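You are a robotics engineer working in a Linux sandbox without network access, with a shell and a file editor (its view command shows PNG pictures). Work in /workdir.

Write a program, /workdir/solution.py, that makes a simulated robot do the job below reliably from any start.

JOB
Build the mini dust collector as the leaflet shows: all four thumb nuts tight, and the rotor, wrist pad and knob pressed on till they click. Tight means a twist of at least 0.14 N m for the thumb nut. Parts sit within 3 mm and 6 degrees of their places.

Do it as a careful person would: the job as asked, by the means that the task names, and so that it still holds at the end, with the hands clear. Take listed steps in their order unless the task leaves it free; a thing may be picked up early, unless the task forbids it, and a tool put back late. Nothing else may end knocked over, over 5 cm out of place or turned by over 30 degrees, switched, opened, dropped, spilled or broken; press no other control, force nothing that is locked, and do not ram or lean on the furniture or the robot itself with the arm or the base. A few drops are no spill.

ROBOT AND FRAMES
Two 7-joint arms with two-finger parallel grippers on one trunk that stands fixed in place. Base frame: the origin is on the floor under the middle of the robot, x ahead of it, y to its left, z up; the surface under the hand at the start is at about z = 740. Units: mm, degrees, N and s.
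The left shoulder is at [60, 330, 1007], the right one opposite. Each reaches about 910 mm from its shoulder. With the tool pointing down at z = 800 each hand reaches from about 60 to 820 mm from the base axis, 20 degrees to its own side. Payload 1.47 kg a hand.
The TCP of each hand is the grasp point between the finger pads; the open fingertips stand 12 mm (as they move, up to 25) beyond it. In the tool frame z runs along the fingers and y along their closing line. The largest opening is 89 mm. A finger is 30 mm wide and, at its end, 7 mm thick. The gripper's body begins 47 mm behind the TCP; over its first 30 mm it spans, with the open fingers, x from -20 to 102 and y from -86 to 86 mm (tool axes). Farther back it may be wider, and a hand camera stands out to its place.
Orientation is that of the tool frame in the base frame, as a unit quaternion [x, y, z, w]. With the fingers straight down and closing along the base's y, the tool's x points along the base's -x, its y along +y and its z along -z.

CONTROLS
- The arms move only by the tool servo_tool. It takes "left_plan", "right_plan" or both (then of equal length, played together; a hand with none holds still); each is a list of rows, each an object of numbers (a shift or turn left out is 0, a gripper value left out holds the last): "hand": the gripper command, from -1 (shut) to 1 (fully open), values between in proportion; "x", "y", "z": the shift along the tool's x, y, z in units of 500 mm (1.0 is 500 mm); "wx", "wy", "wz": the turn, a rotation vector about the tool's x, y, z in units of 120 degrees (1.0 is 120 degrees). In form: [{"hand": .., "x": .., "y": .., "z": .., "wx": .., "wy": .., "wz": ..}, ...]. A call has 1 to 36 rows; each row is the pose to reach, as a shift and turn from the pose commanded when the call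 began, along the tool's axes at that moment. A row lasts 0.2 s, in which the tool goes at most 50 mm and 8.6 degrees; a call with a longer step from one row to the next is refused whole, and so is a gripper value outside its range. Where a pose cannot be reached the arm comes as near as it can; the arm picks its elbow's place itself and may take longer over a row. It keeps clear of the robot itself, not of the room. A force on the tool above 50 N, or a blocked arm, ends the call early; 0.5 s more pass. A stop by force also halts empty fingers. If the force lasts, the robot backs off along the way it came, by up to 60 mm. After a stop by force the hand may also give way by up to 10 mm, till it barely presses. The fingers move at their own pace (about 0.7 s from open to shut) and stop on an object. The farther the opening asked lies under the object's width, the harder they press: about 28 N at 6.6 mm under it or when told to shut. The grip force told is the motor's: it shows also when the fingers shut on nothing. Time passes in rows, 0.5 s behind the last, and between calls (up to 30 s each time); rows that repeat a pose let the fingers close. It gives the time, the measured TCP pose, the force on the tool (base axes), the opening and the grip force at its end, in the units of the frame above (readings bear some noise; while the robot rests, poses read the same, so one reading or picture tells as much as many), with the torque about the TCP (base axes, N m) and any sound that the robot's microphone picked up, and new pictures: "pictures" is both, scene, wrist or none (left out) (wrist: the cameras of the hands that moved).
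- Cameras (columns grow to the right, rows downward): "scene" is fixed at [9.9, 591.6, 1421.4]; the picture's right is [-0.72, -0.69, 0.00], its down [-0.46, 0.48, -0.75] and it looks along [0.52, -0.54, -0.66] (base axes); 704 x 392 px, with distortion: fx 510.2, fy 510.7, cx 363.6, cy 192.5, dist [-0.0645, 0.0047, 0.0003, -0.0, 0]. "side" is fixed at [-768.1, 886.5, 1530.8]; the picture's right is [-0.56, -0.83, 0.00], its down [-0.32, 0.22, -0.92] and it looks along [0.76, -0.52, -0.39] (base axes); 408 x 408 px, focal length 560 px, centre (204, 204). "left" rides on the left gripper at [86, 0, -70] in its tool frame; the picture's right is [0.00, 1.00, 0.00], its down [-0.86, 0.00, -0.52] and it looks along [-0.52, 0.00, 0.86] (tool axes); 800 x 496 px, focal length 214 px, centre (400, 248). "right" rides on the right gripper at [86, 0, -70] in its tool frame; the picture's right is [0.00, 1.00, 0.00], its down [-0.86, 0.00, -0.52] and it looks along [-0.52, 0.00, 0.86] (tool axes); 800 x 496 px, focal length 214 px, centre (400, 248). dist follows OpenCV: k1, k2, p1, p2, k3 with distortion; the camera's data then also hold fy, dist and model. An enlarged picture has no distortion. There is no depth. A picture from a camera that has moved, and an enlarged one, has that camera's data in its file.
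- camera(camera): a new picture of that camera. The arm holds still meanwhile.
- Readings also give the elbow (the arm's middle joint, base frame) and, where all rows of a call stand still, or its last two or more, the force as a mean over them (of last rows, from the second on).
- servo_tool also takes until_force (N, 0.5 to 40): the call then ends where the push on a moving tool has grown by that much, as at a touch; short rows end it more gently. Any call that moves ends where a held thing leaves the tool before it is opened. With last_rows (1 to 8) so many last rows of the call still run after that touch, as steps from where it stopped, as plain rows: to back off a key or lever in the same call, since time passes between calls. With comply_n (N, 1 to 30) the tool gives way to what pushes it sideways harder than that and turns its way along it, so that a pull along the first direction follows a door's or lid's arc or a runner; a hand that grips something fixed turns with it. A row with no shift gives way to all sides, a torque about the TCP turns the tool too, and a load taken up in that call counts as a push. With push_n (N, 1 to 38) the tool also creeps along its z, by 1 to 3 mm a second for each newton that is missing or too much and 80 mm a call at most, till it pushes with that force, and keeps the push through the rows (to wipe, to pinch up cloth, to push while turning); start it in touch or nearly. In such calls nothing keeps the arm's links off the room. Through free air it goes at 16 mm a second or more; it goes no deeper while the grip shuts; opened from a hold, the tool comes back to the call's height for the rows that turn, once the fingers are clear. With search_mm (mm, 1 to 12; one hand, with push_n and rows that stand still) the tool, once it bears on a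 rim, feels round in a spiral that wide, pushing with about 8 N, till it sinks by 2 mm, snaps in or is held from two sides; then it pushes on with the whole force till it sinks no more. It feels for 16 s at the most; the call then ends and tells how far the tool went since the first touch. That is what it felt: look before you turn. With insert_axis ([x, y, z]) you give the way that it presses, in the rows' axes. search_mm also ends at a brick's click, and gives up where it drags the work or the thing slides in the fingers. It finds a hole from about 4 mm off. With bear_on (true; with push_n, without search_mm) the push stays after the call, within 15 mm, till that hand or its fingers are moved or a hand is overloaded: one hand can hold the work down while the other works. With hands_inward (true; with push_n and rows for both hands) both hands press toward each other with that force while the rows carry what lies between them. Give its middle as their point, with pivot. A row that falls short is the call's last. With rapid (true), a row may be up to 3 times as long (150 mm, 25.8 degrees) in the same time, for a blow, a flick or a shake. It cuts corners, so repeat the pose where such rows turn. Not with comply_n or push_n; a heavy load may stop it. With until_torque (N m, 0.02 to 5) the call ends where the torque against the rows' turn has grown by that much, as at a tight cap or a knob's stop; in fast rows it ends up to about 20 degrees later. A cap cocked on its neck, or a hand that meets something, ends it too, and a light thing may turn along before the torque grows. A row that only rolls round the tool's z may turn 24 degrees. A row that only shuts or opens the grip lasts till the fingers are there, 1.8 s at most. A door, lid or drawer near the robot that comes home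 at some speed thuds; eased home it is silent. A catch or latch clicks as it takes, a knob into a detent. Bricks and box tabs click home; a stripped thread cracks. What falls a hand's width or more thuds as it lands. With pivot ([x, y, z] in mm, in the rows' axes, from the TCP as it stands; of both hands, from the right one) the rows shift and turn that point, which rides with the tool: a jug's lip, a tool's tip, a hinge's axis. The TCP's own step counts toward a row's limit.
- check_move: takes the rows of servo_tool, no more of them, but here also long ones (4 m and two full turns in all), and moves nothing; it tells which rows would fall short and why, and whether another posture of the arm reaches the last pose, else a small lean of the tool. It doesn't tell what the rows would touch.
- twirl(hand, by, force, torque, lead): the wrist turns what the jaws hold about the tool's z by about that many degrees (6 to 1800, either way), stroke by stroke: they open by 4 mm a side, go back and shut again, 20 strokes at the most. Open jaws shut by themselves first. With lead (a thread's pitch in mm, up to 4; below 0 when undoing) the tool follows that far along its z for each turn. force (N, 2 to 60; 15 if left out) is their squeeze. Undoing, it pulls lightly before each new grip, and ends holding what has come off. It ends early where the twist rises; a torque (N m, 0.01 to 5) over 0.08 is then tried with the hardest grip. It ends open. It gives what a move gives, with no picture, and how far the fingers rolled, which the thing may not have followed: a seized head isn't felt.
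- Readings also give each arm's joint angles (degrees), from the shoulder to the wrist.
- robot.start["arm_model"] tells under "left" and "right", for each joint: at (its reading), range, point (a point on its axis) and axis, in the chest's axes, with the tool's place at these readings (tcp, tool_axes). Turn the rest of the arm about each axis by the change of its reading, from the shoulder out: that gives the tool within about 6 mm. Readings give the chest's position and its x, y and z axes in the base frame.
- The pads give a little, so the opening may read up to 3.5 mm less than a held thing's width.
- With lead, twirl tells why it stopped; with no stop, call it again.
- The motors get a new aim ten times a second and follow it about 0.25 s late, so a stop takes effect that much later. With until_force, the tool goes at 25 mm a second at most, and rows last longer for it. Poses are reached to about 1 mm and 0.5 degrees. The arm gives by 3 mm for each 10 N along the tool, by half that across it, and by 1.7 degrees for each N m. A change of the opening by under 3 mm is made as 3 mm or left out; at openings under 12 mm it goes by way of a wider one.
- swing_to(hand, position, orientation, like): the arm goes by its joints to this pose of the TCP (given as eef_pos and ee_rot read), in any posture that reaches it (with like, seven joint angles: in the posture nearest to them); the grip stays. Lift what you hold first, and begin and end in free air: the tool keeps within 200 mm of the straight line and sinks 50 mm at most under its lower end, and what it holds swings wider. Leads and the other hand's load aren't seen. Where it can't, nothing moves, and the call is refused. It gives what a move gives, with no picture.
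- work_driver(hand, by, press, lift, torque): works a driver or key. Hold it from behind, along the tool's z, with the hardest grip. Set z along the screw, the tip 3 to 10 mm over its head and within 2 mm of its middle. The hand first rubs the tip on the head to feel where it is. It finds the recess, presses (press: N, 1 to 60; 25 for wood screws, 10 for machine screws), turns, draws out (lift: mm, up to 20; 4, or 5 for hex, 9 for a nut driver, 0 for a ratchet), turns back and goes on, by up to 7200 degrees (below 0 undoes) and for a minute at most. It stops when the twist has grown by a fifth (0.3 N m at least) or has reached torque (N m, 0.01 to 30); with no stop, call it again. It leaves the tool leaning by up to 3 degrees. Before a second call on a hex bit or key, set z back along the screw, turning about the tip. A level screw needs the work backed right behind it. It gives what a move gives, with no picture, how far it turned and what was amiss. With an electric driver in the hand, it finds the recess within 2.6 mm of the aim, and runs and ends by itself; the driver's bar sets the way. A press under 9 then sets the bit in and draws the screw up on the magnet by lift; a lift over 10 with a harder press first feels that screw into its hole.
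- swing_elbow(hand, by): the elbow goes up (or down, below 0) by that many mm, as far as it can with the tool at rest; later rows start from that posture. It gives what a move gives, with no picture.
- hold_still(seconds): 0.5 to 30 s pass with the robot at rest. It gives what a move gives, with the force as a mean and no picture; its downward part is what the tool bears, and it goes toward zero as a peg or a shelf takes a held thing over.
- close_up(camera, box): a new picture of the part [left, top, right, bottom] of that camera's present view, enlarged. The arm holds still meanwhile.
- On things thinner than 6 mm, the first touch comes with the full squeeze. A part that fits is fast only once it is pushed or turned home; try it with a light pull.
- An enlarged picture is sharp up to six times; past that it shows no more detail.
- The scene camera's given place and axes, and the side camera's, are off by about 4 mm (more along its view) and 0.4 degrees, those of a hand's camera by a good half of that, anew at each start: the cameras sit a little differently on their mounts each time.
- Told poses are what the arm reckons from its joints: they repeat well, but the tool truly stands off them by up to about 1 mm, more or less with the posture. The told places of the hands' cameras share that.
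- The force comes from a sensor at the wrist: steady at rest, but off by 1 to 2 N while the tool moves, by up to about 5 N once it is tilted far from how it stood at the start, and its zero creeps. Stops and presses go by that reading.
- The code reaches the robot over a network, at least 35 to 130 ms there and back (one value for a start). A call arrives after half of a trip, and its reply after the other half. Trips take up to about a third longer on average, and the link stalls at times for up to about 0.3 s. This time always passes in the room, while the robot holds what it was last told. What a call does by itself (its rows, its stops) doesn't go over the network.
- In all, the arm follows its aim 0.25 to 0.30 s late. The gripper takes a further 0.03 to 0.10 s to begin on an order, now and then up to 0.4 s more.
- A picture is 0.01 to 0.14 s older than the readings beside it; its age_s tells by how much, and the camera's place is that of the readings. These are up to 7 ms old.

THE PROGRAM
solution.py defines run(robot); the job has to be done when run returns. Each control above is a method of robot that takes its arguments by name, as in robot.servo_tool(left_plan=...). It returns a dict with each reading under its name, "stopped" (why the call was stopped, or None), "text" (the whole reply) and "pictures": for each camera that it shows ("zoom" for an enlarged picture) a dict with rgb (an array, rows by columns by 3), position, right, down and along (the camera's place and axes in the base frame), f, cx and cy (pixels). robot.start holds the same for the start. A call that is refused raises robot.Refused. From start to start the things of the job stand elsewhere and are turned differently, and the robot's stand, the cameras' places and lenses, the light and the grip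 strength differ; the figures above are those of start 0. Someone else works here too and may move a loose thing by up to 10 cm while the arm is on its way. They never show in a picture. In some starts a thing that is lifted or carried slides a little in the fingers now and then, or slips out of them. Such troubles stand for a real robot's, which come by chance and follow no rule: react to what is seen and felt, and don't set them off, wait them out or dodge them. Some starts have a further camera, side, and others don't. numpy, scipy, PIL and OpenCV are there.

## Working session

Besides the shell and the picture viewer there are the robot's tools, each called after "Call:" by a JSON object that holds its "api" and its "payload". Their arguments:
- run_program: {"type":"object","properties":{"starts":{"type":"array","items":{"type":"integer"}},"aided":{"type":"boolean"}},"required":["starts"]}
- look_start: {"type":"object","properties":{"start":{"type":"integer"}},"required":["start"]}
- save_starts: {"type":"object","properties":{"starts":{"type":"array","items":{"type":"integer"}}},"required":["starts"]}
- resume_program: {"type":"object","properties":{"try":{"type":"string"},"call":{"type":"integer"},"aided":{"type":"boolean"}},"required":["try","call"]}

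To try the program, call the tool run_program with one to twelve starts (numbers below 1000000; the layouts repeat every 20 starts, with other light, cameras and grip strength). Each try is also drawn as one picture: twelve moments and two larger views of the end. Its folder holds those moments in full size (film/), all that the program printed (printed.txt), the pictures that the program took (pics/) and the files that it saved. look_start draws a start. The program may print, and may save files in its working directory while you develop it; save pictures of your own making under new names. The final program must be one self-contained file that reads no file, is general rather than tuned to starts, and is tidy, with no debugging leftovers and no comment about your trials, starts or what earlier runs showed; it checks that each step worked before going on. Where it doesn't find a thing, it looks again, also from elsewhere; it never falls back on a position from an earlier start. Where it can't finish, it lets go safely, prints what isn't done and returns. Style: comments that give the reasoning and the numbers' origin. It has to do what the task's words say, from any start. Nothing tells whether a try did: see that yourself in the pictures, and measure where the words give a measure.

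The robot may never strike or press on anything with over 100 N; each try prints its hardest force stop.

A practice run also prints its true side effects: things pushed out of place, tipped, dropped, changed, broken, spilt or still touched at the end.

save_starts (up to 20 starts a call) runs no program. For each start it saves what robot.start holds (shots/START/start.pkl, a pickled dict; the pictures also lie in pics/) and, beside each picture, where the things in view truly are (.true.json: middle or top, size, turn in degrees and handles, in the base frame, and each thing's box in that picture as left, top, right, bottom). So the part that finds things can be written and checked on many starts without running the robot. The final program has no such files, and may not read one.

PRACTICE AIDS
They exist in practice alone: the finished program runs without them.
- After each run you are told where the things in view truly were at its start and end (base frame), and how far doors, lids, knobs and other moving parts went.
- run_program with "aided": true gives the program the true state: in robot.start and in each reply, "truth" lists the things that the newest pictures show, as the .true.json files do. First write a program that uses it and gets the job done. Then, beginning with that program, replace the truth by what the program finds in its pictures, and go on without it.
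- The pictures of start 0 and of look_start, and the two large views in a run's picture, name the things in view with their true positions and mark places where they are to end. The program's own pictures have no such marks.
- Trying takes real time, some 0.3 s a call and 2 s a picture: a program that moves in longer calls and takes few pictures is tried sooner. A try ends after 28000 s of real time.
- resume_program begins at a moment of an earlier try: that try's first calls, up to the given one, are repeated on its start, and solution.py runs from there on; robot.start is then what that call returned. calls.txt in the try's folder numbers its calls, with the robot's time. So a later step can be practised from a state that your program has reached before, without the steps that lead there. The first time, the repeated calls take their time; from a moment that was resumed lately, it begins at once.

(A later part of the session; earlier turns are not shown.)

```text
    say(f'#{s._n} {r["time_s"]}s {h[0]}',name if name!='servo_tool' else f'n{len(rows)}'+(f' g{(rows[-1]["hand"]+1)*44.4:.0f}' if 'hand' in rows[-1] else ''),
    ~~~^^^^^^^^^^^^^^^^^^^^^^^^^^^^^^^^^^^^^^^^^^^^^^^^^^^^^^^^^^^^^^^^^^^^^^^^^^^^^^^^^^^^^^^^^^^^^^^^^^^^^^^^^^^^^^^^^^^^^^^^^^^^^^^^^^^^^^^^^^^^^^^^^^^^^^^
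        *[f'{k}={v}' for k,v in kw.items() if not k.endswith('_plan') and k!='hand'],'p',r[h+'_eef_pos'],f'y{yaw_of(R):.1f} t{180-tilt_of(R):.1f} q{r[h+"_joint angles"][6]:.0f}','F',r[h+'_contact_force'],'T',r[h+'_ft_torque'],'gap',r[h+'_finger_gap'],r[h+'_grip_force'],*(['STOP',r['stopped'].split('; the commanded')[0].replace('stopped in ','').replace('the force on the tool changed by as much as was asked','touch')] if r['stopped'] else []),*extra)
        ^^^^^^^^^^^^^^^^^^^^^^^^^^^^^^^^^^^^^^^^^^^^^^^^^^^^^^^^^^^^^^^^^^^^^^^^^^^^^^^^^^^^^^^^^^^^^^^^^^^^^^^^^^^^^^^^^^^^^^^^^^^^^^^^^^^^^^^^^^^^^^^^^^^^^^^^^^^^^^^^^^^^^^^^^^^^^^^^^^^^^^^^^^^^^^^^^^^^^^^^^^^^^^^^^^^^^^^^^^^^^^^^^^^^^^^^^^^^^^^^^^^^^^^^^^^^^^^^^^^^^^^^^^^^^^^^^^^^^^^^^^^^^^^^^^^^^^^^^^^^^^^^^^^^^^^^^^^^^^^^^^^^^^^^^^^^^^^^^^^^^^^^^^^^^^^^^^^^^^^^^^^^^^^^^^^^^^^^^^^^^^^^^^^^^^^^^^^^^^^^^^^^^^^^^^^^^^^^^^^^^^^^^^^^^^^^^^^^^^^^^^^^^
  File "solution.py", line 1904, in say
    print(*a,file=_LOG[0],flush=True)
    ~~~~~^^^^^^^^^^^^^^^^^^^^^^^^^^^^
TypeError: say() got an unexpected keyword argument 'file'

During handling of the above exception, another exception occurred:

Traceback (most recent call last):
  File "solution.py", line 1943, in run
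    except Exception: say(traceback.format_exc()); print(traceback.format_exc()[-600:])
                      ~~~^^^^^^^^^^^^^^^^^^^^^^^^
  File "solution.py", line 1904, in say
    print(*a,file=_LOG[0],flush=True)
    ~~~~~^^^^^^^^^^^^^^^^^^^^^^^^^^^^
TypeError: say() got an unexpected keyword argument 'file'

start 229: the program crashed; ended at 2 s after 1 calls; force stops 0; side effects: none; picture: runs/016_start229/film.png
truly, at the start (base frame, mm): collector base middle [626.0, -25.0, 767.0], turned -90.0 degrees; rubber damper middle [496.0, 255.0, 752.0], turned 104.0 degrees; rubber damper middle [633.0, 338.0, 752.0], turned 100.0 degrees; rubber damper middle [477.0, 291.0, 752.0], turned -146.0 degrees; rubber damper middle [479.0, 350.0, 749.0], turned 99.0 degrees; fan frame middle [642.0, 134.0, 756.0], turned -2.0 degrees; collector cover middle [541.0, -210.0, 780.0], turned -89.0 degrees; pleated filter middle [468.0, -451.0, 752.0], turned 3.0 degrees; grille middle [646.0, -409.0, 754.0], turned 20.0 degrees; thumb nut middle [552.0, 312.0, 754.0], turned -90.0 degrees; thumb nut middle [553.0, 264.0, 754.0], turned -90.0 degrees; thumb nut middle [596.0, 312.0, 754.0], turned -90.0 degrees; thumb nut middle [597.0, 264.0, 754.0], turned -90.0 degrees; fan rotor middle [501.0, 130.0, 760.0], turned -89.0 degrees; wrist pad middle [697.0, 335.0, 753.0], turned -76.0 degrees; speed knob middle [634.0, 288.0, 754.0], turned -90.0 degrees
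truly, at the end (base frame, mm): collector base middle [626.0, -25.0, 767.0], turned -90.0 degrees; rubber damper middle [496.0, 255.0, 752.0], turned 104.0 degrees; rubber damper middle [633.0, 338.0, 752.0], turned 100.0 degrees; rubber damper middle [477.0, 291.0, 752.0], turned -146.0 degrees; rubber damper middle [479.0, 350.0, 749.0], turned 99.0 degrees; fan frame middle [642.0, 134.0, 756.0], turned -2.0 degrees; collector cover middle [541.0, -210.0, 780.0], turned -89.0 degrees; pleated filter middle [468.0, -451.0, 752.0], turned 3.0 degrees; grille middle [646.0, -409.0, 754.0], turned 20.0 degrees; thumb nut middle [552.0, 312.0, 754.0], turned -90.0 degrees; thumb nut middle [553.0, 264.0, 754.0], turned -90.0 degrees; thumb nut middle [596.0, 312.0, 754.0], turned -90.0 degrees; thumb nut middle [597.0, 264.0, 754.0], turned -90.0 degrees; fan rotor middle [501.0, 130.0, 760.0], turned -89.0 degrees; wrist pad middle [697.0, 335.0, 753.0], turned -76.0 degrees; speed knob middle [634.0, 288.0, 754.0], turned -90.0 degrees

  File "solution.py", line 644, in play
    stopped = self.link.call("servo_tool", **{self.side + "_plan": rows}, **options)["stopped"]
              ~~~~~~~~~~~~~~^^^^^^^^^^^^^^^^^^^^^^^^^^^^^^^^^^^^^^^^^^^^^^^^^^^^^^^^
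  File "solution.py", line 550, in call
    self.readings = getattr(self.robot, control)(**arguments)
                    ~~~~~~~~~~~~~~~~~~~~~~~~~~~~^^^^^^^^^^^^^
  File "solution.py", line 1928, in g
    say(f'#{s._n} {r["time_s"]}s {h[0]}',name if name!='servo_tool' else f'n{len(rows)}'+(f' g{(rows[-1]["hand"]+1)*44.4:.0f}' if 'hand' in rows[-1] else ''),
    ~~~^^^^^^^^^^^^^^^^^^^^^^^^^^^^^^^^^^^^^^^^^^^^^^^^^^^^^^^^^^^^^^^^^^^^^^^^^^^^^^^^^^^^^^^^^^^^^^^^^^^^^^^^^^^^^^^^^^^^^^^^^^^^^^^^^^^^^^^^^^^^^^^^^^^^^^^
        *[f'{k}={v}' for k,v in kw.items() if not k.endswith('_plan') and k!='hand'],'p',r[h+'_eef_pos'],f'y{yaw_of(R):.1f} t{180-tilt_of(R):.1f} q{r[h+"_joint angles"][6]:.0f}','F',r[h+'_contact_force'],'T',r[h+'_ft_torque'],'gap',r[h+'_finger_gap'],r[h+'_grip_force'],*(['STOP',r['stopped'].split('; the commanded')[0].replace('stopped in ','').replace('the force on the tool changed by as much as was asked','touch')] if r['stopped'] else []),*extra)
        ^^^^^^^^^^^^^^^^^^^^^^^^^^^^^^^^^^^^^^^^^^^^^^^^^^^^^^^^^^^^^^^^^^^^^^^^^^^^^^^^^^^^^^^^^^^^^^^^^^^^^^^^^^^^^^^^^^^^^^^^^^^^^^^^^^^^^^^^^^^^^^^^^^^^^^^^^^^^^^^^^^^^^^^^^^^^^^^^^^^^^^^^^^^^^^^^^^^^^^^^^^^^^^^^^^^^^^^^^^^^^^^^^^^^^^^^^^^^^^^^^^^^^^^^^^^^^^^^^^^^^^^^^^^^^^^^^^^^^^^^^^^^^^^^^^^^^^^^^^^^^^^^^^^^^^^^^^^^^^^^^^^^^^^^^^^^^^^^^^^^^^^^^^^^^^^^^^^^^^^^^^^^^^^^^^^^^^^^^^^^^^^^^^^^^^^^^^^^^^^^^^^^^^^^^^^^^^^^^^^^^^^^^^^^^^^^^^^^^^^^^^^^^
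  File "solution.py", line 1904, in say
    print(*a,file=_LOG[0],flush=True)
    ~~~~~^^^^^^^^^^^^^^^^^^^^^^^^^^^^
TypeError: say() got an unexpected keyword argument 'file'

During handling of the above exception, another exception occurred:

Traceback (most recent call last):
  File "solution.py", line 1943, in run
    except Exception: say(traceback.format_exc()); print(traceback.format_exc()[-600:])
                      ~~~^^^^^^^^^^^^^^^^^^^^^^^^
  File "solution.py", line 1904, in say
    print(*a,file=_LOG[0],flush=True)
    ~~~~~^^^^^^^^^^^^^^^^^^^^^^^^^^^^
TypeError: say() got an unexpected keyword argument 'file'

start 230: the program crashed; ended at 5 s after 1 calls; force stops 0; side effects: none; picture: runs/016_start230/film.png
truly, at the start (base frame, mm): collector base middle [656.0, -156.0, 767.0], turned -93.0 degrees; rubber damper middle [466.0, 134.0, 746.0], turned 113.0 degrees; rubber damper middle [476.0, 236.0, 746.0], turned 24.0 degrees; rubber damper middle [561.0, 158.0, 752.0], turned 126.0 degrees; rubber damper middle [676.0, 146.0, 752.0], turned 123.0 degrees; fan frame middle [628.0, 4.0, 756.0], turned -89.0 degrees; collector cover middle [635.0, -318.0, 780.0], turned -90.0 degrees; pleated filter middle [519.0, -540.0, 752.0], turned -100.0 degrees; grille middle [724.0, -516.0, 754.0], turned -148.0 degrees; thumb nut middle [596.0, 209.0, 754.0], turned -90.0 degrees; thumb nut middle [596.0, 161.0, 754.0], turned -90.0 degrees; thumb nut middle [640.0, 209.0, 754.0], turned -90.0 degrees; thumb nut middle [640.0, 161.0, 754.0], turned -90.0 degrees; fan rotor middle [499.0, 1.0, 760.0], turned -89.0 degrees; wrist pad middle [714.0, 185.0, 754.0], turned -90.0 degrees; speed knob middle [677.0, 185.0, 754.0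], turned -90.0 degrees
truly, at the end (base frame, mm): collector base middle [656.0, -156.0, 767.0], turned -93.0 degrees; rubber damper middle [466.0, 134.0, 746.0], turned 113.0 degrees; rubber damper middle [476.0, 236.0, 746.0], turned 24.0 degrees; rubber damper middle [561.0, 158.0, 752.0], turned 126.0 degrees; rubber damper middle [676.0, 146.0, 752.0], turned 123.0 degrees; fan frame middle [628.0, 4.0, 756.0], turned -89.0 degrees; collector cover middle [635.0, -318.0, 780.0], turned -90.0 degrees; pleated filter middle [519.0, -540.0, 752.0], turned -100.0 degrees; grille middle [724.0, -516.0, 754.0], turned -148.0 degrees; thumb nut middle [596.0, 209.0, 754.0], turned -90.0 degrees; thumb nut middle [596.0, 161.0, 754.0], turned -90.0 degrees; thumb nut middle [640.0, 209.0, 754.0], turned -90.0 degrees; thumb nut middle [640.0, 161.0, 754.0], turned -90.0 degrees; fan rotor middle [499.0, 1.0, 760.0], turned -89.0 degrees; wrist pad middle [714.0, 185.0, 754.0], turned -90.0 degrees; speed knob middle [677.0, 185.0, 754.0], turned -90.0 degrees

  File "solution.py", line 644, in play
    stopped = self.link.call("servo_tool", **{self.side + "_plan": rows}, **options)["stopped"]
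              ~~~~~~~~~~~~~~^^^^^^^^^^^^^^^^^^^^^^^^^^^^^^^^^^^^^^^^^^^^^^^^^^^^^^^^
  File "solution.py", line 550, in call
    self.readings = getattr(self.robot, control)(**arguments)
                    ~~~~~~~~~~~~~~~~~~~~~~~~~~~~^^^^^^^^^^^^^
  File "solution.py", line 1928, in g
    say(f'#{s._n} {r["time_s"]}s {h[0]}',name if name!='servo_tool' else f'n{len(rows)}'+(f' g{(rows[-1]["hand"]+1)*44.4:.0f}' if 'hand' in rows[-1] else ''),
    ~~~^^^^^^^^^^^^^^^^^^^^^^^^^^^^^^^^^^^^^^^^^^^^^^^^^^^^^^^^^^^^^^^^^^^^^^^^^^^^^^^^^^^^^^^^^^^^^^^^^^^^^^^^^^^^^^^^^^^^^^^^^^^^^^^^^^^^^^^^^^^^^^^^^^^^^^^
        *[f'{k}={v}' for k,v in kw.items() if not k.endswith('_plan') and k!='hand'],'p',r[h+'_eef_pos'],f'y{yaw_of(R):.1f} t{180-tilt_of(R):.1f} q{r[h+"_joint angles"][6]:.0f}','F',r[h+'_contact_force'],'T',r[h+'_ft_torque'],'gap',r[h+'_finger_gap'],r[h+'_grip_force'],*(['STOP',r['stopped'].split('; the commanded')[0].replace('stopped in ','').replace('the force on the tool changed by as much as was asked','touch')] if r['stopped'] else []),*extra)
        ^^^^^^^^^^^^^^^^^^^^^^^^^^^^^^^^^^^^^^^^^^^^^^^^^^^^^^^^^^^^^^^^^^^^^^^^^^^^^^^^^^^^^^^^^^^^^^^^^^^^^^^^^^^^^^^^^^^^^^^^^^^^^^^^^^^^^^^^^^^^^^^^^^^^^^^^^^^^^^^^^^^^^^^^^^^^^^^^^^^^^^^^^^^^^^^^^^^^^^^^^^^^^^^^^^^^^^^^^^^^^^^^^^^^^^^^^^^^^^^^^^^^^^^^^^^^^^^^^^^^^^^^^^^^^^^^^^^^^^^^^^^^^^^^^^^^^^^^^^^^^^^^^^^^^^^^^^^^^^^^^^^^^^^^^^^^^^^^^^^^^^^^^^^^^^^^^^^^^^^^^^^^^^^^^^^^^^^^^^^^^^^^^^^^^^^^^^^^^^^^^^^^^^^^^^^^^^^^^^^^^^^^^^^^^^^^^^^^^^^^^^^^^
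  File "solution.py", line 1904, in say
    print(*a,file=_LOG[0],flush=True)
    ~~~~~^^^^^^^^^^^^^^^^^^^^^^^^^^^^
TypeError: say() got an unexpected keyword argument 'file'

During handling of the above exception, another exception occurred:

Traceback (most recent call last):
  File "solution.py", line 1943, in run
    except Exception: say(traceback.format_exc()); print(traceback.format_exc()[-600:])
                      ~~~^^^^^^^^^^^^^^^^^^^^^^^^
  File "solution.py", line 1904, in say
    print(*a,file=_LOG[0],flush=True)
    ~~~~~^^^^^^^^^^^^^^^^^^^^^^^^^^^^
TypeError: say() got an unexpected keyword argument 'file'

start 231: the program crashed; ended at 2 s after 1 calls; force stops 0; side effects: none; picture: runs/016_start231/film.png
truly, at the start (base frame, mm): collector base middle [530.0, -33.0, 767.0], turned -87.0 degrees; rubber damper middle [432.0, 345.0, 752.0], turned 15.0 degrees; rubber damper middle [385.0, 247.0, 752.0], turned 142.0 degrees; rubber damper middle [315.0, 317.0, 747.0], turned -83.0 degrees; rubber damper middle [378.0, 350.0, 749.0], turned 59.0 degrees; fan frame middle [521.0, 143.0, 756.0], turned -90.0 degrees; collector cover middle [442.0, -208.0, 780.0], turned -80.0 degrees; pleated filter middle [348.0, -461.0, 752.0], turned 135.0 degrees; grille middle [580.0, -462.0, 754.0], turned -139.0 degrees; thumb nut middle [441.0, 320.0, 754.0], turned -84.0 degrees; thumb nut middle [432.0, 254.0, 754.0], turned -8.0 degrees; thumb nut middle [485.0, 325.0, 754.0], turned -84.0 degrees; thumb nut middle [495.0, 260.0, 754.0], turned 78.0 degrees; fan rotor middle [392.0, 142.0, 760.0], turned -90.0 degrees; wrist pad middle [561.0, 309.0, 754.0], turned -84.0 degrees; speed knob middle [524.0, 305.0, 754.0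], turned -84.0 degrees
truly, at the end (base frame, mm): collector base middle [530.0, -33.0, 767.0], turned -87.0 degrees; rubber damper middle [432.0, 345.0, 752.0], turned 15.0 degrees; rubber damper middle [385.0, 247.0, 752.0], turned 142.0 degrees; rubber damper middle [315.0, 317.0, 747.0], turned -83.0 degrees; rubber damper middle [378.0, 350.0, 749.0], turned 59.0 degrees; fan frame middle [521.0, 143.0, 756.0], turned -90.0 degrees; collector cover middle [442.0, -208.0, 780.0], turned -80.0 degrees; pleated filter middle [348.0, -461.0, 752.0], turned 135.0 degrees; grille middle [580.0, -462.0, 754.0], turned -139.0 degrees; thumb nut middle [441.0, 320.0, 754.0], turned -84.0 degrees; thumb nut middle [432.0, 254.0, 754.0], turned -8.0 degrees; thumb nut middle [485.0, 325.0, 754.0], turned -84.0 degrees; thumb nut middle [495.0, 260.0, 754.0], turned 78.0 degrees; fan rotor middle [392.0, 142.0, 760.0], turned -90.0 degrees; wrist pad middle [561.0, 309.0, 754.0], turned -84.0 degrees; speed knob middle [524.0, 305.0, 754.0], turned -84.0 degrees

  File "solution.py", line 644, in play
    stopped = self.link.call("servo_tool", **{self.side + "_plan": rows}, **options)["stopped"]
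              ~~~~~~~~~~~~~~^^^^^^^^^^^^^^^^^^^^^^^^^^^^^^^^^^^^^^^^^^^^^^^^^^^^^^^^
  File "solution.py", line 550, in call
    self.readings = getattr(self.robot, control)(**arguments)
                    ~~~~~~~~~~~~~~~~~~~~~~~~~~~~^^^^^^^^^^^^^
  File "solution.py", line 1928, in g
    say(f'#{s._n} {r["time_s"]}s {h[0]}',name if name!='servo_tool' else f'n{len(rows)}'+(f' g{(rows[-1]["hand"]+1)*44.4:.0f}' if 'hand' in rows[-1] else ''),
    ~~~^^^^^^^^^^^^^^^^^^^^^^^^^^^^^^^^^^^^^^^^^^^^^^^^^^^^^^^^^^^^^^^^^^^^^^^^^^^^^^^^^^^^^^^^^^^^^^^^^^^^^^^^^^^^^^^^^^^^^^^^^^^^^^^^^^^^^^^^^^^^^^^^^^^^^^^
        *[f'{k}={v}' for k,v in kw.items() if not k.endswith('_plan') and k!='hand'],'p',r[h+'_eef_pos'],f'y{yaw_of(R):.1f} t{180-tilt_of(R):.1f} q{r[h+"_joint angles"][6]:.0f}','F',r[h+'_contact_force'],'T',r[h+'_ft_torque'],'gap',r[h+'_finger_gap'],r[h+'_grip_force'],*(['STOP',r['stopped'].split('; the commanded')[0].replace('stopped in ','').replace('the force on the tool changed by as much as was asked','touch')] if r['stopped'] else []),*extra)
        ^^^^^^^^^^^^^^^^^^^^^^^^^^^^^^^^^^^^^^^^^^^^^^^^^^^^^^^^^^^^^^^^^^^^^^^^^^^^^^^^^^^^^^^^^^^^^^^^^^^^^^^^^^^^^^^^^^^^^^^^^^^^^^^^^^^^^^^^^^^^^^^^^^^^^^^^^^^^^^^^^^^^^^^^^^^^^^^^^^^^^^^^^^^^^^^^^^^^^^^^^^^^^^^^^^^^^^^^^^^^^^^^^^^^^^^^^^^^^^^^^^^^^^^^^^^^^^^^^^^^^^^^^^^^^^^^^^^^^^^^^^^^^^^^^^^^^^^^^^^^^^^^^^^^^^^^^^^^^^^^^^^^^^^^^^^^^^^^^^^^^^^^^^^^^^^^^^^^^^^^^^^^^^^^^^^^^^^^^^^^^^^^^^^^^^^^^^^^^^^^^^^^^^^^^^^^^^^^^^^^^^^^^^^^^^^^^^^^^^^^^^^^^
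  File "solution.py", line 1904, in say
    print(*a,file=_LOG[0],flush=True)
    ~~~~~^^^^^^^^^^^^^^^^^^^^^^^^^^^^
TypeError: say() got an unexpected keyword argument 'file'

During handling of the above exception, another exception occurred:

Traceback (most recent call last):
  File "solution.py", line 1943, in run
    except Exception: say(traceback.format_exc()); print(traceback.format_exc()[-600:])
                      ~~~^^^^^^^^^^^^^^^^^^^^^^^^
  File "solution.py", line 1904, in say
    print(*a,file=_LOG[0],flush=True)
    ~~~~~^^^^^^^^^^^^^^^^^^^^^^^^^^^^
TypeError: say() got an unexpected keyword argument 'file'

start 232: the program crashed; ended at 5 s after 1 calls; force stops 0; side effects: none; picture: runs/016_start232/film.png
truly, at the start (base frame, mm): collector base middle [619.0, -91.0, 767.0], turned -91.0 degrees; rubber damper middle [547.0, 310.0, 747.0], turned 176.0 degrees; rubber damper middle [480.0, 293.0, 752.0], turned 12.0 degrees; rubber damper middle [407.0, 207.0, 746.0], turned 149.0 degrees; rubber damper middle [446.0, 179.0, 747.0], turned -6.0 degrees; fan frame middle [610.0, 129.0, 756.0], turned 92.0 degrees; collector cover middle [583.0, -261.0, 780.0], turned -95.0 degrees; pleated filter middle [438.0, -441.0, 752.0], turned -81.0 degrees; grille middle [615.0, -454.0, 754.0], turned 57.0 degrees; thumb nut middle [547.0, 266.0, 754.0], turned -92.0 degrees; thumb nut middle [527.0, 193.0, 754.0], turned 117.0 degrees; thumb nut middle [591.0, 264.0, 754.0], turned -92.0 degrees; thumb nut middle [569.0, 229.0, 754.0], turned 78.0 degrees; fan rotor middle [493.0, 80.0, 760.0], turned -90.0 degrees; wrist pad middle [664.0, 237.0, 754.0], turned -92.0 degrees; speed knob middle [613.0, 210.0, 754.0], turned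 -1.0 degrees
truly, at the end (base frame, mm): collector base middle [619.0, -91.0, 767.0], turned -91.0 degrees; rubber damper middle [547.0, 310.0, 747.0], turned 176.0 degrees; rubber damper middle [480.0, 293.0, 752.0], turned 12.0 degrees; rubber damper middle [407.0, 207.0, 746.0], turned 149.0 degrees; rubber damper middle [446.0, 179.0, 747.0], turned -6.0 degrees; fan frame middle [610.0, 129.0, 756.0], turned 92.0 degrees; collector cover middle [583.0, -261.0, 780.0], turned -95.0 degrees; pleated filter middle [438.0, -441.0, 752.0], turned -81.0 degrees; grille middle [615.0, -454.0, 754.0], turned 57.0 degrees; thumb nut middle [547.0, 266.0, 754.0], turned -92.0 degrees; thumb nut middle [527.0, 193.0, 754.0], turned 117.0 degrees; thumb nut middle [591.0, 264.0, 754.0], turned -92.0 degrees; thumb nut middle [569.0, 229.0, 754.0], turned 78.0 degrees; fan rotor middle [493.0, 80.0, 760.0], turned -90.0 degrees; wrist pad middle [664.0, 237.0, 754.0], turned -92.0 degrees; speed knob middle [613.0, 210.0, 754.0], turned -1.0 degrees

  File "solution.py", line 644, in play
    stopped = self.link.call("servo_tool", **{self.side + "_plan": rows}, **options)["stopped"]
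              ~~~~~~~~~~~~~~^^^^^^^^^^^^^^^^^^^^^^^^^^^^^^^^^^^^^^^^^^^^^^^^^^^^^^^^
  File "solution.py", line 550, in call
    self.readings = getattr(self.robot, control)(**arguments)
                    ~~~~~~~~~~~~~~~~~~~~~~~~~~~~^^^^^^^^^^^^^
  File "solution.py", line 1928, in g
    say(f'#{s._n} {r["time_s"]}s {h[0]}',name if name!='servo_tool' else f'n{len(rows)}'+(f' g{(rows[-1]["hand"]+1)*44.4:.0f}' if 'hand' in rows[-1] else ''),
    ~~~^^^^^^^^^^^^^^^^^^^^^^^^^^^^^^^^^^^^^^^^^^^^^^^^^^^^^^^^^^^^^^^^^^^^^^^^^^^^^^^^^^^^^^^^^^^^^^^^^^^^^^^^^^^^^^^^^^^^^^^^^^^^^^^^^^^^^^^^^^^^^^^^^^^^^^^
        *[f'{k}={v}' for k,v in kw.items() if not k.endswith('_plan') and k!='hand'],'p',r[h+'_eef_pos'],f'y{yaw_of(R):.1f} t{180-tilt_of(R):.1f} q{r[h+"_joint angles"][6]:.0f}','F',r[h+'_contact_force'],'T',r[h+'_ft_torque'],'gap',r[h+'_finger_gap'],r[h+'_grip_force'],*(['STOP',r['stopped'].split('; the commanded')[0].replace('stopped in ','').replace('the force on the tool changed by as much as was asked','touch')] if r['stopped'] else []),*extra)
        ^^^^^^^^^^^^^^^^^^^^^^^^^^^^^^^^^^^^^^^^^^^^^^^^^^^^^^^^^^^^^^^^^^^^^^^^^^^^^^^^^^^^^^^^^^^^^^^^^^^^^^^^^^^^^^^^^^^^^^^^^^^^^^^^^^^^^^^^^^^^^^^^^^^^^^^^^^^^^^^^^^^^^^^^^^^^^^^^^^^^^^^^^^^^^^^^^^^^^^^^^^^^^^^^^^^^^^^^^^^^^^^^^^^^^^^^^^^^^^^^^^^^^^^^^^^^^^^^^^^^^^^^^^^^^^^^^^^^^^^^^^^^^^^^^^^^^^^^^^^^^^^^^^^^^^^^^^^^^^^^^^^^^^^^^^^^^^^^^^^^^^^^^^^^^^^^^^^^^^^^^^^^^^^^^^^^^^^^^^^^^^^^^^^^^^^^^^^^^^^^^^^^^^^^^^^^^^^^^^^^^^^^^^^^^^^^^^^^^^^^^^^^^
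  File "solution.py", line 1904, in say
    print(*a,file=_LOG[0],flush=True)
    ~~~~~^^^^^^^^^^^^^^^^^^^^^^^^^^^^
TypeError: say() got an unexpected keyword argument 'file'

During handling of the above exception, another exception occurred:

Traceback (most recent call last):
  File "solution.py", line 1943, in run
    except Exception: say(traceback.format_exc()); print(traceback.format_exc()[-600:])
                      ~~~^^^^^^^^^^^^^^^^^^^^^^^^
  File "solution.py", line 1904, in say
    print(*a,file=_LOG[0],flush=True)
    ~~~~~^^^^^^^^^^^^^^^^^^^^^^^^^^^^
TypeError: say() got an unexpected keyword argument 'file'

start 236: the program crashed; ended at 5 s after 1 calls; force stops 0; side effects: none; picture: runs/016_start236/film.png
truly, at the start (base frame, mm): collector base middle [649.0, -152.0, 767.0], turned -94.0 degrees; rubber damper middle [587.0, 120.0, 746.0], turned 100.0 degrees; rubber damper middle [455.0, 135.0, 746.0], turned 83.0 degrees; rubber damper middle [512.0, 208.0, 752.0], turned -160.0 degrees; rubber damper middle [552.0, 161.0, 752.0], turned -90.0 degrees; fan frame middle [644.0, 18.0, 756.0], turned -88.0 degrees; collector cover middle [630.0, -327.0, 780.0], turned -91.0 degrees; pleated filter middle [488.0, -567.0, 752.0], turned -91.0 degrees; grille middle [743.0, -564.0, 754.0], turned 161.0 degrees; thumb nut middle [596.0, 209.0, 754.0], turned -90.0 degrees; thumb nut middle [596.0, 161.0, 754.0], turned -90.0 degrees; thumb nut middle [640.0, 209.0, 754.0], turned -90.0 degrees; thumb nut middle [640.0, 161.0, 754.0], turned -90.0 degrees; fan rotor middle [515.0, 14.0, 760.0], turned -88.0 degrees; wrist pad middle [714.0, 185.0, 754.0], turned -90.0 degrees; speed knob middle [677.0, 185.0, 754.0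], turned -90.0 degrees
truly, at the end (base frame, mm): collector base middle [649.0, -152.0, 767.0], turned -94.0 degrees; rubber damper middle [587.0, 120.0, 746.0], turned 100.0 degrees; rubber damper middle [455.0, 135.0, 746.0], turned 83.0 degrees; rubber damper middle [512.0, 208.0, 752.0], turned -160.0 degrees; rubber damper middle [552.0, 161.0, 752.0], turned -90.0 degrees; fan frame middle [644.0, 18.0, 756.0], turned -88.0 degrees; collector cover middle [630.0, -327.0, 780.0], turned -91.0 degrees; pleated filter middle [488.0, -567.0, 752.0], turned -91.0 degrees; grille middle [743.0, -564.0, 754.0], turned 161.0 degrees; thumb nut middle [596.0, 209.0, 754.0], turned -90.0 degrees; thumb nut middle [596.0, 161.0, 754.0], turned -90.0 degrees; thumb nut middle [640.0, 209.0, 754.0], turned -90.0 degrees; thumb nut middle [640.0, 161.0, 754.0], turned -90.0 degrees; fan rotor middle [515.0, 14.0, 760.0], turned -88.0 degrees; wrist pad middle [714.0, 185.0, 754.0], turned -90.0 degrees; speed knob middle [677.0, 185.0, 754.0], turned -90.0 degrees

  File "solution.py", line 644, in play
    stopped = self.link.call("servo_tool", **{self.side + "_plan": rows}, **options)["stopped"]
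              ~~~~~~~~~~~~~~^^^^^^^^^^^^^^^^^^^^^^^^^^^^^^^^^^^^^^^^^^^^^^^^^^^^^^^^
  File "solution.py", line 550, in call
    self.readings = getattr(self.robot, control)(**arguments)
                    ~~~~~~~~~~~~~~~~~~~~~~~~~~~~^^^^^^^^^^^^^
  File "solution.py", line 1928, in g
    say(f'#{s._n} {r["time_s"]}s {h[0]}',name if name!='servo_tool' else f'n{len(rows)}'+(f' g{(rows[-1]["hand"]+1)*44.4:.0f}' if 'hand' in rows[-1] else ''),
    ~~~^^^^^^^^^^^^^^^^^^^^^^^^^^^^^^^^^^^^^^^^^^^^^^^^^^^^^^^^^^^^^^^^^^^^^^^^^^^^^^^^^^^^^^^^^^^^^^^^^^^^^^^^^^^^^^^^^^^^^^^^^^^^^^^^^^^^^^^^^^^^^^^^^^^^^^^
        *[f'{k}={v}' for k,v in kw.items() if not k.endswith('_plan') and k!='hand'],'p',r[h+'_eef_pos'],f'y{yaw_of(R):.1f} t{180-tilt_of(R):.1f} q{r[h+"_joint angles"][6]:.0f}','F',r[h+'_contact_force'],'T',r[h+'_ft_torque'],'gap',r[h+'_finger_gap'],r[h+'_grip_force'],*(['STOP',r['stopped'].split('; the commanded')[0].replace('stopped in ','').replace('the force on the tool changed by as much as was asked','touch')] if r['stopped'] else []),*extra)
        ^^^^^^^^^^^^^^^^^^^^^^^^^^^^^^^^^^^^^^^^^^^^^^^^^^^^^^^^^^^^^^^^^^^^^^^^^^^^^^^^^^^^^^^^^^^^^^^^^^^^^^^^^^^^^^^^^^^^^^^^^^^^^^^^^^^^^^^^^^^^^^^^^^^^^^^^^^^^^^^^^^^^^^^^^^^^^^^^^^^^^^^^^^^^^^^^^^^^^^^^^^^^^^^^^^^^^^^^^^^^^^^^^^^^^^^^^^^^^^^^^^^^^^^^^^^^^^^^^^^^^^^^^^^^^^^^^^^^^^^^^^^^^^^^^^^^^^^^^^^^^^^^^^^^^^^^^^^^^^^^^^^^^^^^^^^^^^^^^^^^^^^^^^^^^^^^^^^^^^^^^^^^^^^^^^^^^^^^^^^^^^^^^^^^^^^^^^^^^^^^^^^^^^^^^^^^^^^^^^^^^^^^^^^^^^^^^^^^^^^^^^^^^
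  File "solution.py", line 1904, in say
    print(*a,file=_LOG[0],flush=True)
    ~~~~~^^^^^^^^^^^^^^^^^^^^^^^^^^^^
TypeError: say() got an unexpected keyword argument 'file'

During handling of the above exception, another exception occurred:

Traceback (most recent call last):
  File "solution.py", line 1943, in run
    except Exception: say(traceback.format_exc()); print(traceback.format_exc()[-600:])
                      ~~~^^^^^^^^^^^^^^^^^^^^^^^^
  File "solution.py", line 1904, in say
    print(*a,file=_LOG[0],flush=True)
    ~~~~~^^^^^^^^^^^^^^^^^^^^^^^^^^^^
TypeError: say() got an unexpected keyword argument 'file'

start 238: the program crashed; ended at 2 s after 1 calls; force stops 0; side effects: none; picture: runs/016_start238/film.png
truly, at the start (base frame, mm): collector base middle [553.0, 6.0, 767.0], turned -93.0 degrees; rubber damper middle [392.0, 289.0, 752.0], turned -30.0 degrees; rubber damper middle [430.0, 268.0, 747.0], turned 174.0 degrees; rubber damper middle [462.0, 398.0, 746.0], turned 151.0 degrees; rubber damper middle [537.0, 271.0, 746.0], turned 5.0 degrees; fan frame middle [596.0, 156.0, 756.0], turned 104.0 degrees; collector cover middle [533.0, -160.0, 780.0], turned -90.0 degrees; pleated filter middle [412.0, -384.0, 752.0], turned -8.0 degrees; grille middle [571.0, -365.0, 754.0], turned 171.0 degrees; thumb nut middle [496.0, 359.0, 754.0], turned -90.0 degrees; thumb nut middle [496.0, 311.0, 754.0], turned -90.0 degrees; thumb nut middle [540.0, 359.0, 754.0], turned -90.0 degrees; thumb nut middle [540.0, 311.0, 754.0], turned -90.0 degrees; fan rotor middle [443.0, 180.0, 760.0], turned -90.0 degrees; wrist pad middle [614.0, 335.0, 754.0], turned -90.0 degrees; speed knob middle [577.0, 335.0, 754.0],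 turned -90.0 degrees
truly, at the end (base frame, mm): collector base middle [553.0, 6.0, 767.0], turned -93.0 degrees; rubber damper middle [392.0, 289.0, 752.0], turned -30.0 degrees; rubber damper middle [430.0, 268.0, 747.0], turned 174.0 degrees; rubber damper middle [462.0, 398.0, 746.0], turned 151.0 degrees; rubber damper middle [537.0, 271.0, 746.0], turned 5.0 degrees; fan frame middle [596.0, 156.0, 756.0], turned 104.0 degrees; collector cover middle [533.0, -160.0, 780.0], turned -90.0 degrees; pleated filter middle [412.0, -384.0, 752.0], turned -8.0 degrees; grille middle [571.0, -365.0, 754.0], turned 171.0 degrees; thumb nut middle [496.0, 359.0, 754.0], turned -90.0 degrees; thumb nut middle [496.0, 311.0, 754.0], turned -90.0 degrees; thumb nut middle [540.0, 359.0, 754.0], turned -90.0 degrees; thumb nut middle [540.0, 311.0, 754.0], turned -90.0 degrees; fan rotor middle [443.0, 180.0, 760.0], turned -90.0 degrees; wrist pad middle [614.0, 335.0, 754.0], turned -90.0 degrees; speed knob middle [577.0, 335.0, 754.0], turned -90.0 degrees

  File "solution.py", line 644, in play
    stopped = self.link.call("servo_tool", **{self.side + "_plan": rows}, **options)["stopped"]
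              ~~~~~~~~~~~~~~^^^^^^^^^^^^^^^^^^^^^^^^^^^^^^^^^^^^^^^^^^^^^^^^^^^^^^^^
  File "solution.py", line 550, in call
    self.readings = getattr(self.robot, control)(**arguments)
                    ~~~~~~~~~~~~~~~~~~~~~~~~~~~~^^^^^^^^^^^^^
  File "solution.py", line 1928, in g
    say(f'#{s._n} {r["time_s"]}s {h[0]}',name if name!='servo_tool' else f'n{len(rows)}'+(f' g{(rows[-1]["hand"]+1)*44.4:.0f}' if 'hand' in rows[-1] else ''),
    ~~~^^^^^^^^^^^^^^^^^^^^^^^^^^^^^^^^^^^^^^^^^^^^^^^^^^^^^^^^^^^^^^^^^^^^^^^^^^^^^^^^^^^^^^^^^^^^^^^^^^^^^^^^^^^^^^^^^^^^^^^^^^^^^^^^^^^^^^^^^^^^^^^^^^^^^^^
        *[f'{k}={v}' for k,v in kw.items() if not k.endswith('_plan') and k!='hand'],'p',r[h+'_eef_pos'],f'y{yaw_of(R):.1f} t{180-tilt_of(R):.1f} q{r[h+"_joint angles"][6]:.0f}','F',r[h+'_contact_force'],'T',r[h+'_ft_torque'],'gap',r[h+'_finger_gap'],r[h+'_grip_force'],*(['STOP',r['stopped'].split('; the commanded')[0].replace('stopped in ','').replace('the force on the tool changed by as much as was asked','touch')] if r['stopped'] else []),*extra)
        ^^^^^^^^^^^^^^^^^^^^^^^^^^^^^^^^^^^^^^^^^^^^^^^^^^^^^^^^^^^^^^^^^^^^^^^^^^^^^^^^^^^^^^^^^^^^^^^^^^^^^^^^^^^^^^^^^^^^^^^^^^^^^^^^^^^^^^^^^^^^^^^^^^^^^^^^^^^^^^^^^^^^^^^^^^^^^^^^^^^^^^^^^^^^^^^^^^^^^^^^^^^^^^^^^^^^^^^^^^^^^^^^^^^^^^^^^^^^^^^^^^^^^^^^^^^^^^^^^^^^^^^^^^^^^^^^^^^^^^^^^^^^^^^^^^^^^^^^^^^^^^^^^^^^^^^^^^^^^^^^^^^^^^^^^^^^^^^^^^^^^^^^^^^^^^^^^^^^^^^^^^^^^^^^^^^^^^^^^^^^^^^^^^^^^^^^^^^^^^^^^^^^^^^^^^^^^^^^^^^^^^^^^^^^^^^^^^^^^^^^^^^^^
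  File "solution.py", line 1904, in say
    print(*a,file=_LOG[0],flush=True)
    ~~~~~^^^^^^^^^^^^^^^^^^^^^^^^^^^^
TypeError: say() got an unexpected keyword argument 'file'

During handling of the above exception, another exception occurred:

Traceback (most recent call last):
  File "solution.py", line 1943, in run
    except Exception: say(traceback.format_exc()); print(traceback.format_exc()[-600:])
                      ~~~^^^^^^^^^^^^^^^^^^^^^^^^
  File "solution.py", line 1904, in say
    print(*a,file=_LOG[0],flush=True)
    ~~~~~^^^^^^^^^^^^^^^^^^^^^^^^^^^^
TypeError: say() got an unexpected keyword argument 'file'

start 239: the program crashed; ended at 5 s after 1 calls; force stops 0; side effects: none; picture: runs/016_start239/film.png
truly, at the start (base frame, mm): collector base middle [507.0, -143.0, 767.0], turned -99.0 degrees; rubber damper middle [359.0, 256.0, 747.0], turned -178.0 degrees; rubber damper middle [320.0, 180.0, 747.0], turned -86.0 degrees; rubber damper middle [328.0, 147.0, 749.0], turned 16.0 degrees; rubber damper middle [475.0, 123.0, 749.0], turned -179.0 degrees; fan frame middle [522.0, 30.0, 756.0], turned -90.0 degrees; collector cover middle [439.0, -315.0, 780.0], turned -90.0 degrees; pleated filter middle [353.0, -483.0, 752.0], turned 12.0 degrees; grille middle [566.0, -528.0, 754.0], turned 110.0 degrees; thumb nut middle [446.0, 209.0, 754.0], turned -90.0 degrees; thumb nut middle [446.0, 161.0, 754.0], turned -90.0 degrees; thumb nut middle [490.0, 209.0, 754.0], turned -90.0 degrees; thumb nut middle [490.0, 161.0, 754.0], turned -90.0 degrees; fan rotor middle [393.0, 30.0, 760.0], turned -90.0 degrees; wrist pad middle [564.0, 185.0, 754.0], turned -90.0 degrees; speed knob middle [527.0, 185.0, 754.0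], turned -90.0 degrees
truly, at the end (base frame, mm): collector base middle [507.0, -143.0, 767.0], turned -99.0 degrees; rubber damper middle [359.0, 256.0, 747.0], turned -178.0 degrees; rubber damper middle [320.0, 180.0, 747.0], turned -86.0 degrees; rubber damper middle [328.0, 147.0, 749.0], turned 16.0 degrees; rubber damper middle [475.0, 123.0, 749.0], turned -179.0 degrees; fan frame middle [522.0, 30.0, 756.0], turned -90.0 degrees; collector cover middle [439.0, -315.0, 780.0], turned -90.0 degrees; pleated filter middle [353.0, -483.0, 752.0], turned 12.0 degrees; grille middle [566.0, -528.0, 754.0], turned 110.0 degrees; thumb nut middle [446.0, 209.0, 754.0], turned -90.0 degrees; thumb nut middle [446.0, 161.0, 754.0], turned -90.0 degrees; thumb nut middle [490.0, 209.0, 754.0], turned -90.0 degrees; thumb nut middle [490.0, 161.0, 754.0], turned -90.0 degrees; fan rotor middle [393.0, 30.0, 760.0], turned -90.0 degrees; wrist pad middle [564.0, 185.0, 754.0], turned -90.0 degrees; speed knob middle [527.0, 185.0, 754.0], turned -90.0 degrees

  File "solution.py", line 644, in play
    stopped = self.link.call("servo_tool", **{self.side + "_plan": rows}, **options)["stopped"]
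              ~~~~~~~~~~~~~~^^^^^^^^^^^^^^^^^^^^^^^^^^^^^^^^^^^^^^^^^^^^^^^^^^^^^^^^
  File "solution.py", line 550, in call
    self.readings = getattr(self.robot, control)(**arguments)
                    ~~~~~~~~~~~~~~~~~~~~~~~~~~~~^^^^^^^^^^^^^
  File "solution.py", line 1928, in g
    say(f'#{s._n} {r["time_s"]}s {h[0]}',name if name!='servo_tool' else f'n{len(rows)}'+(f' g{(rows[-1]["hand"]+1)*44.4:.0f}' if 'hand' in rows[-1] else ''),
    ~~~^^^^^^^^^^^^^^^^^^^^^^^^^^^^^^^^^^^^^^^^^^^^^^^^^^^^^^^^^^^^^^^^^^^^^^^^^^^^^^^^^^^^^^^^^^^^^^^^^^^^^^^^^^^^^^^^^^^^^^^^^^^^^^^^^^^^^^^^^^^^^^^^^^^^^^^
        *[f'{k}={v}' for k,v in kw.items() if not k.endswith('_plan') and k!='hand'],'p',r[h+'_eef_pos'],f'y{yaw_of(R):.1f} t{180-tilt_of(R):.1f} q{r[h+"_joint angles"][6]:.0f}','F',r[h+'_contact_force'],'T',r[h+'_ft_torque'],'gap',r[h+'_finger_gap'],r[h+'_grip_force'],*(['STOP',r['stopped'].split('; the commanded')[0].replace('stopped in ','').replace('the force on the tool changed by as much as was asked','touch')] if r['stopped'] else []),*extra)
        ^^^^^^^^^^^^^^^^^^^^^^^^^^^^^^^^^^^^^^^^^^^^^^^^^^^^^^^^^^^^^^^^^^^^^^^^^^^^^^^^^^^^^^^^^^^^^^^^^^^^^^^^^^^^^^^^^^^^^^^^^^^^^^^^^^^^^^^^^^^^^^^^^^^^^^^^^^^^^^^^^^^^^^^^^^^^^^^^^^^^^^^^^^^^^^^^^^^^^^^^^^^^^^^^^^^^^^^^^^^^^^^^^^^^^^^^^^^^^^^^^^^^^^^^^^^^^^^^^^^^^^^^^^^^^^^^^^^^^^^^^^^^^^^^^^^^^^^^^^^^^^^^^^^^^^^^^^^^^^^^^^^^^^^^^^^^^^^^^^^^^^^^^^^^^^^^^^^^^^^^^^^^^^^^^^^^^^^^^^^^^^^^^^^^^^^^^^^^^^^^^^^^^^^^^^^^^^^^^^^^^^^^^^^^^^^^^^^^^^^^^^^^^
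  File "solution.py", line 1904, in say
    print(*a,file=_LOG[0],flush=True)
    ~~~~~^^^^^^^^^^^^^^^^^^^^^^^^^^^^
TypeError: say() got an unexpected keyword argument 'file'

During handling of the above exception, another exception occurred:

Traceback (most recent call last):
  File "solution.py", line 1943, in run
    except Exception: say(traceback.format_exc()); print(traceback.format_exc()[-600:])
                      ~~~^^^^^^^^^^^^^^^^^^^^^^^^
  File "solution.py", line 1904, in say
    print(*a,file=_LOG[0],flush=True)
    ~~~~~^^^^^^^^^^^^^^^^^^^^^^^^^^^^
TypeError: say() got an unexpected keyword argument 'file'
```

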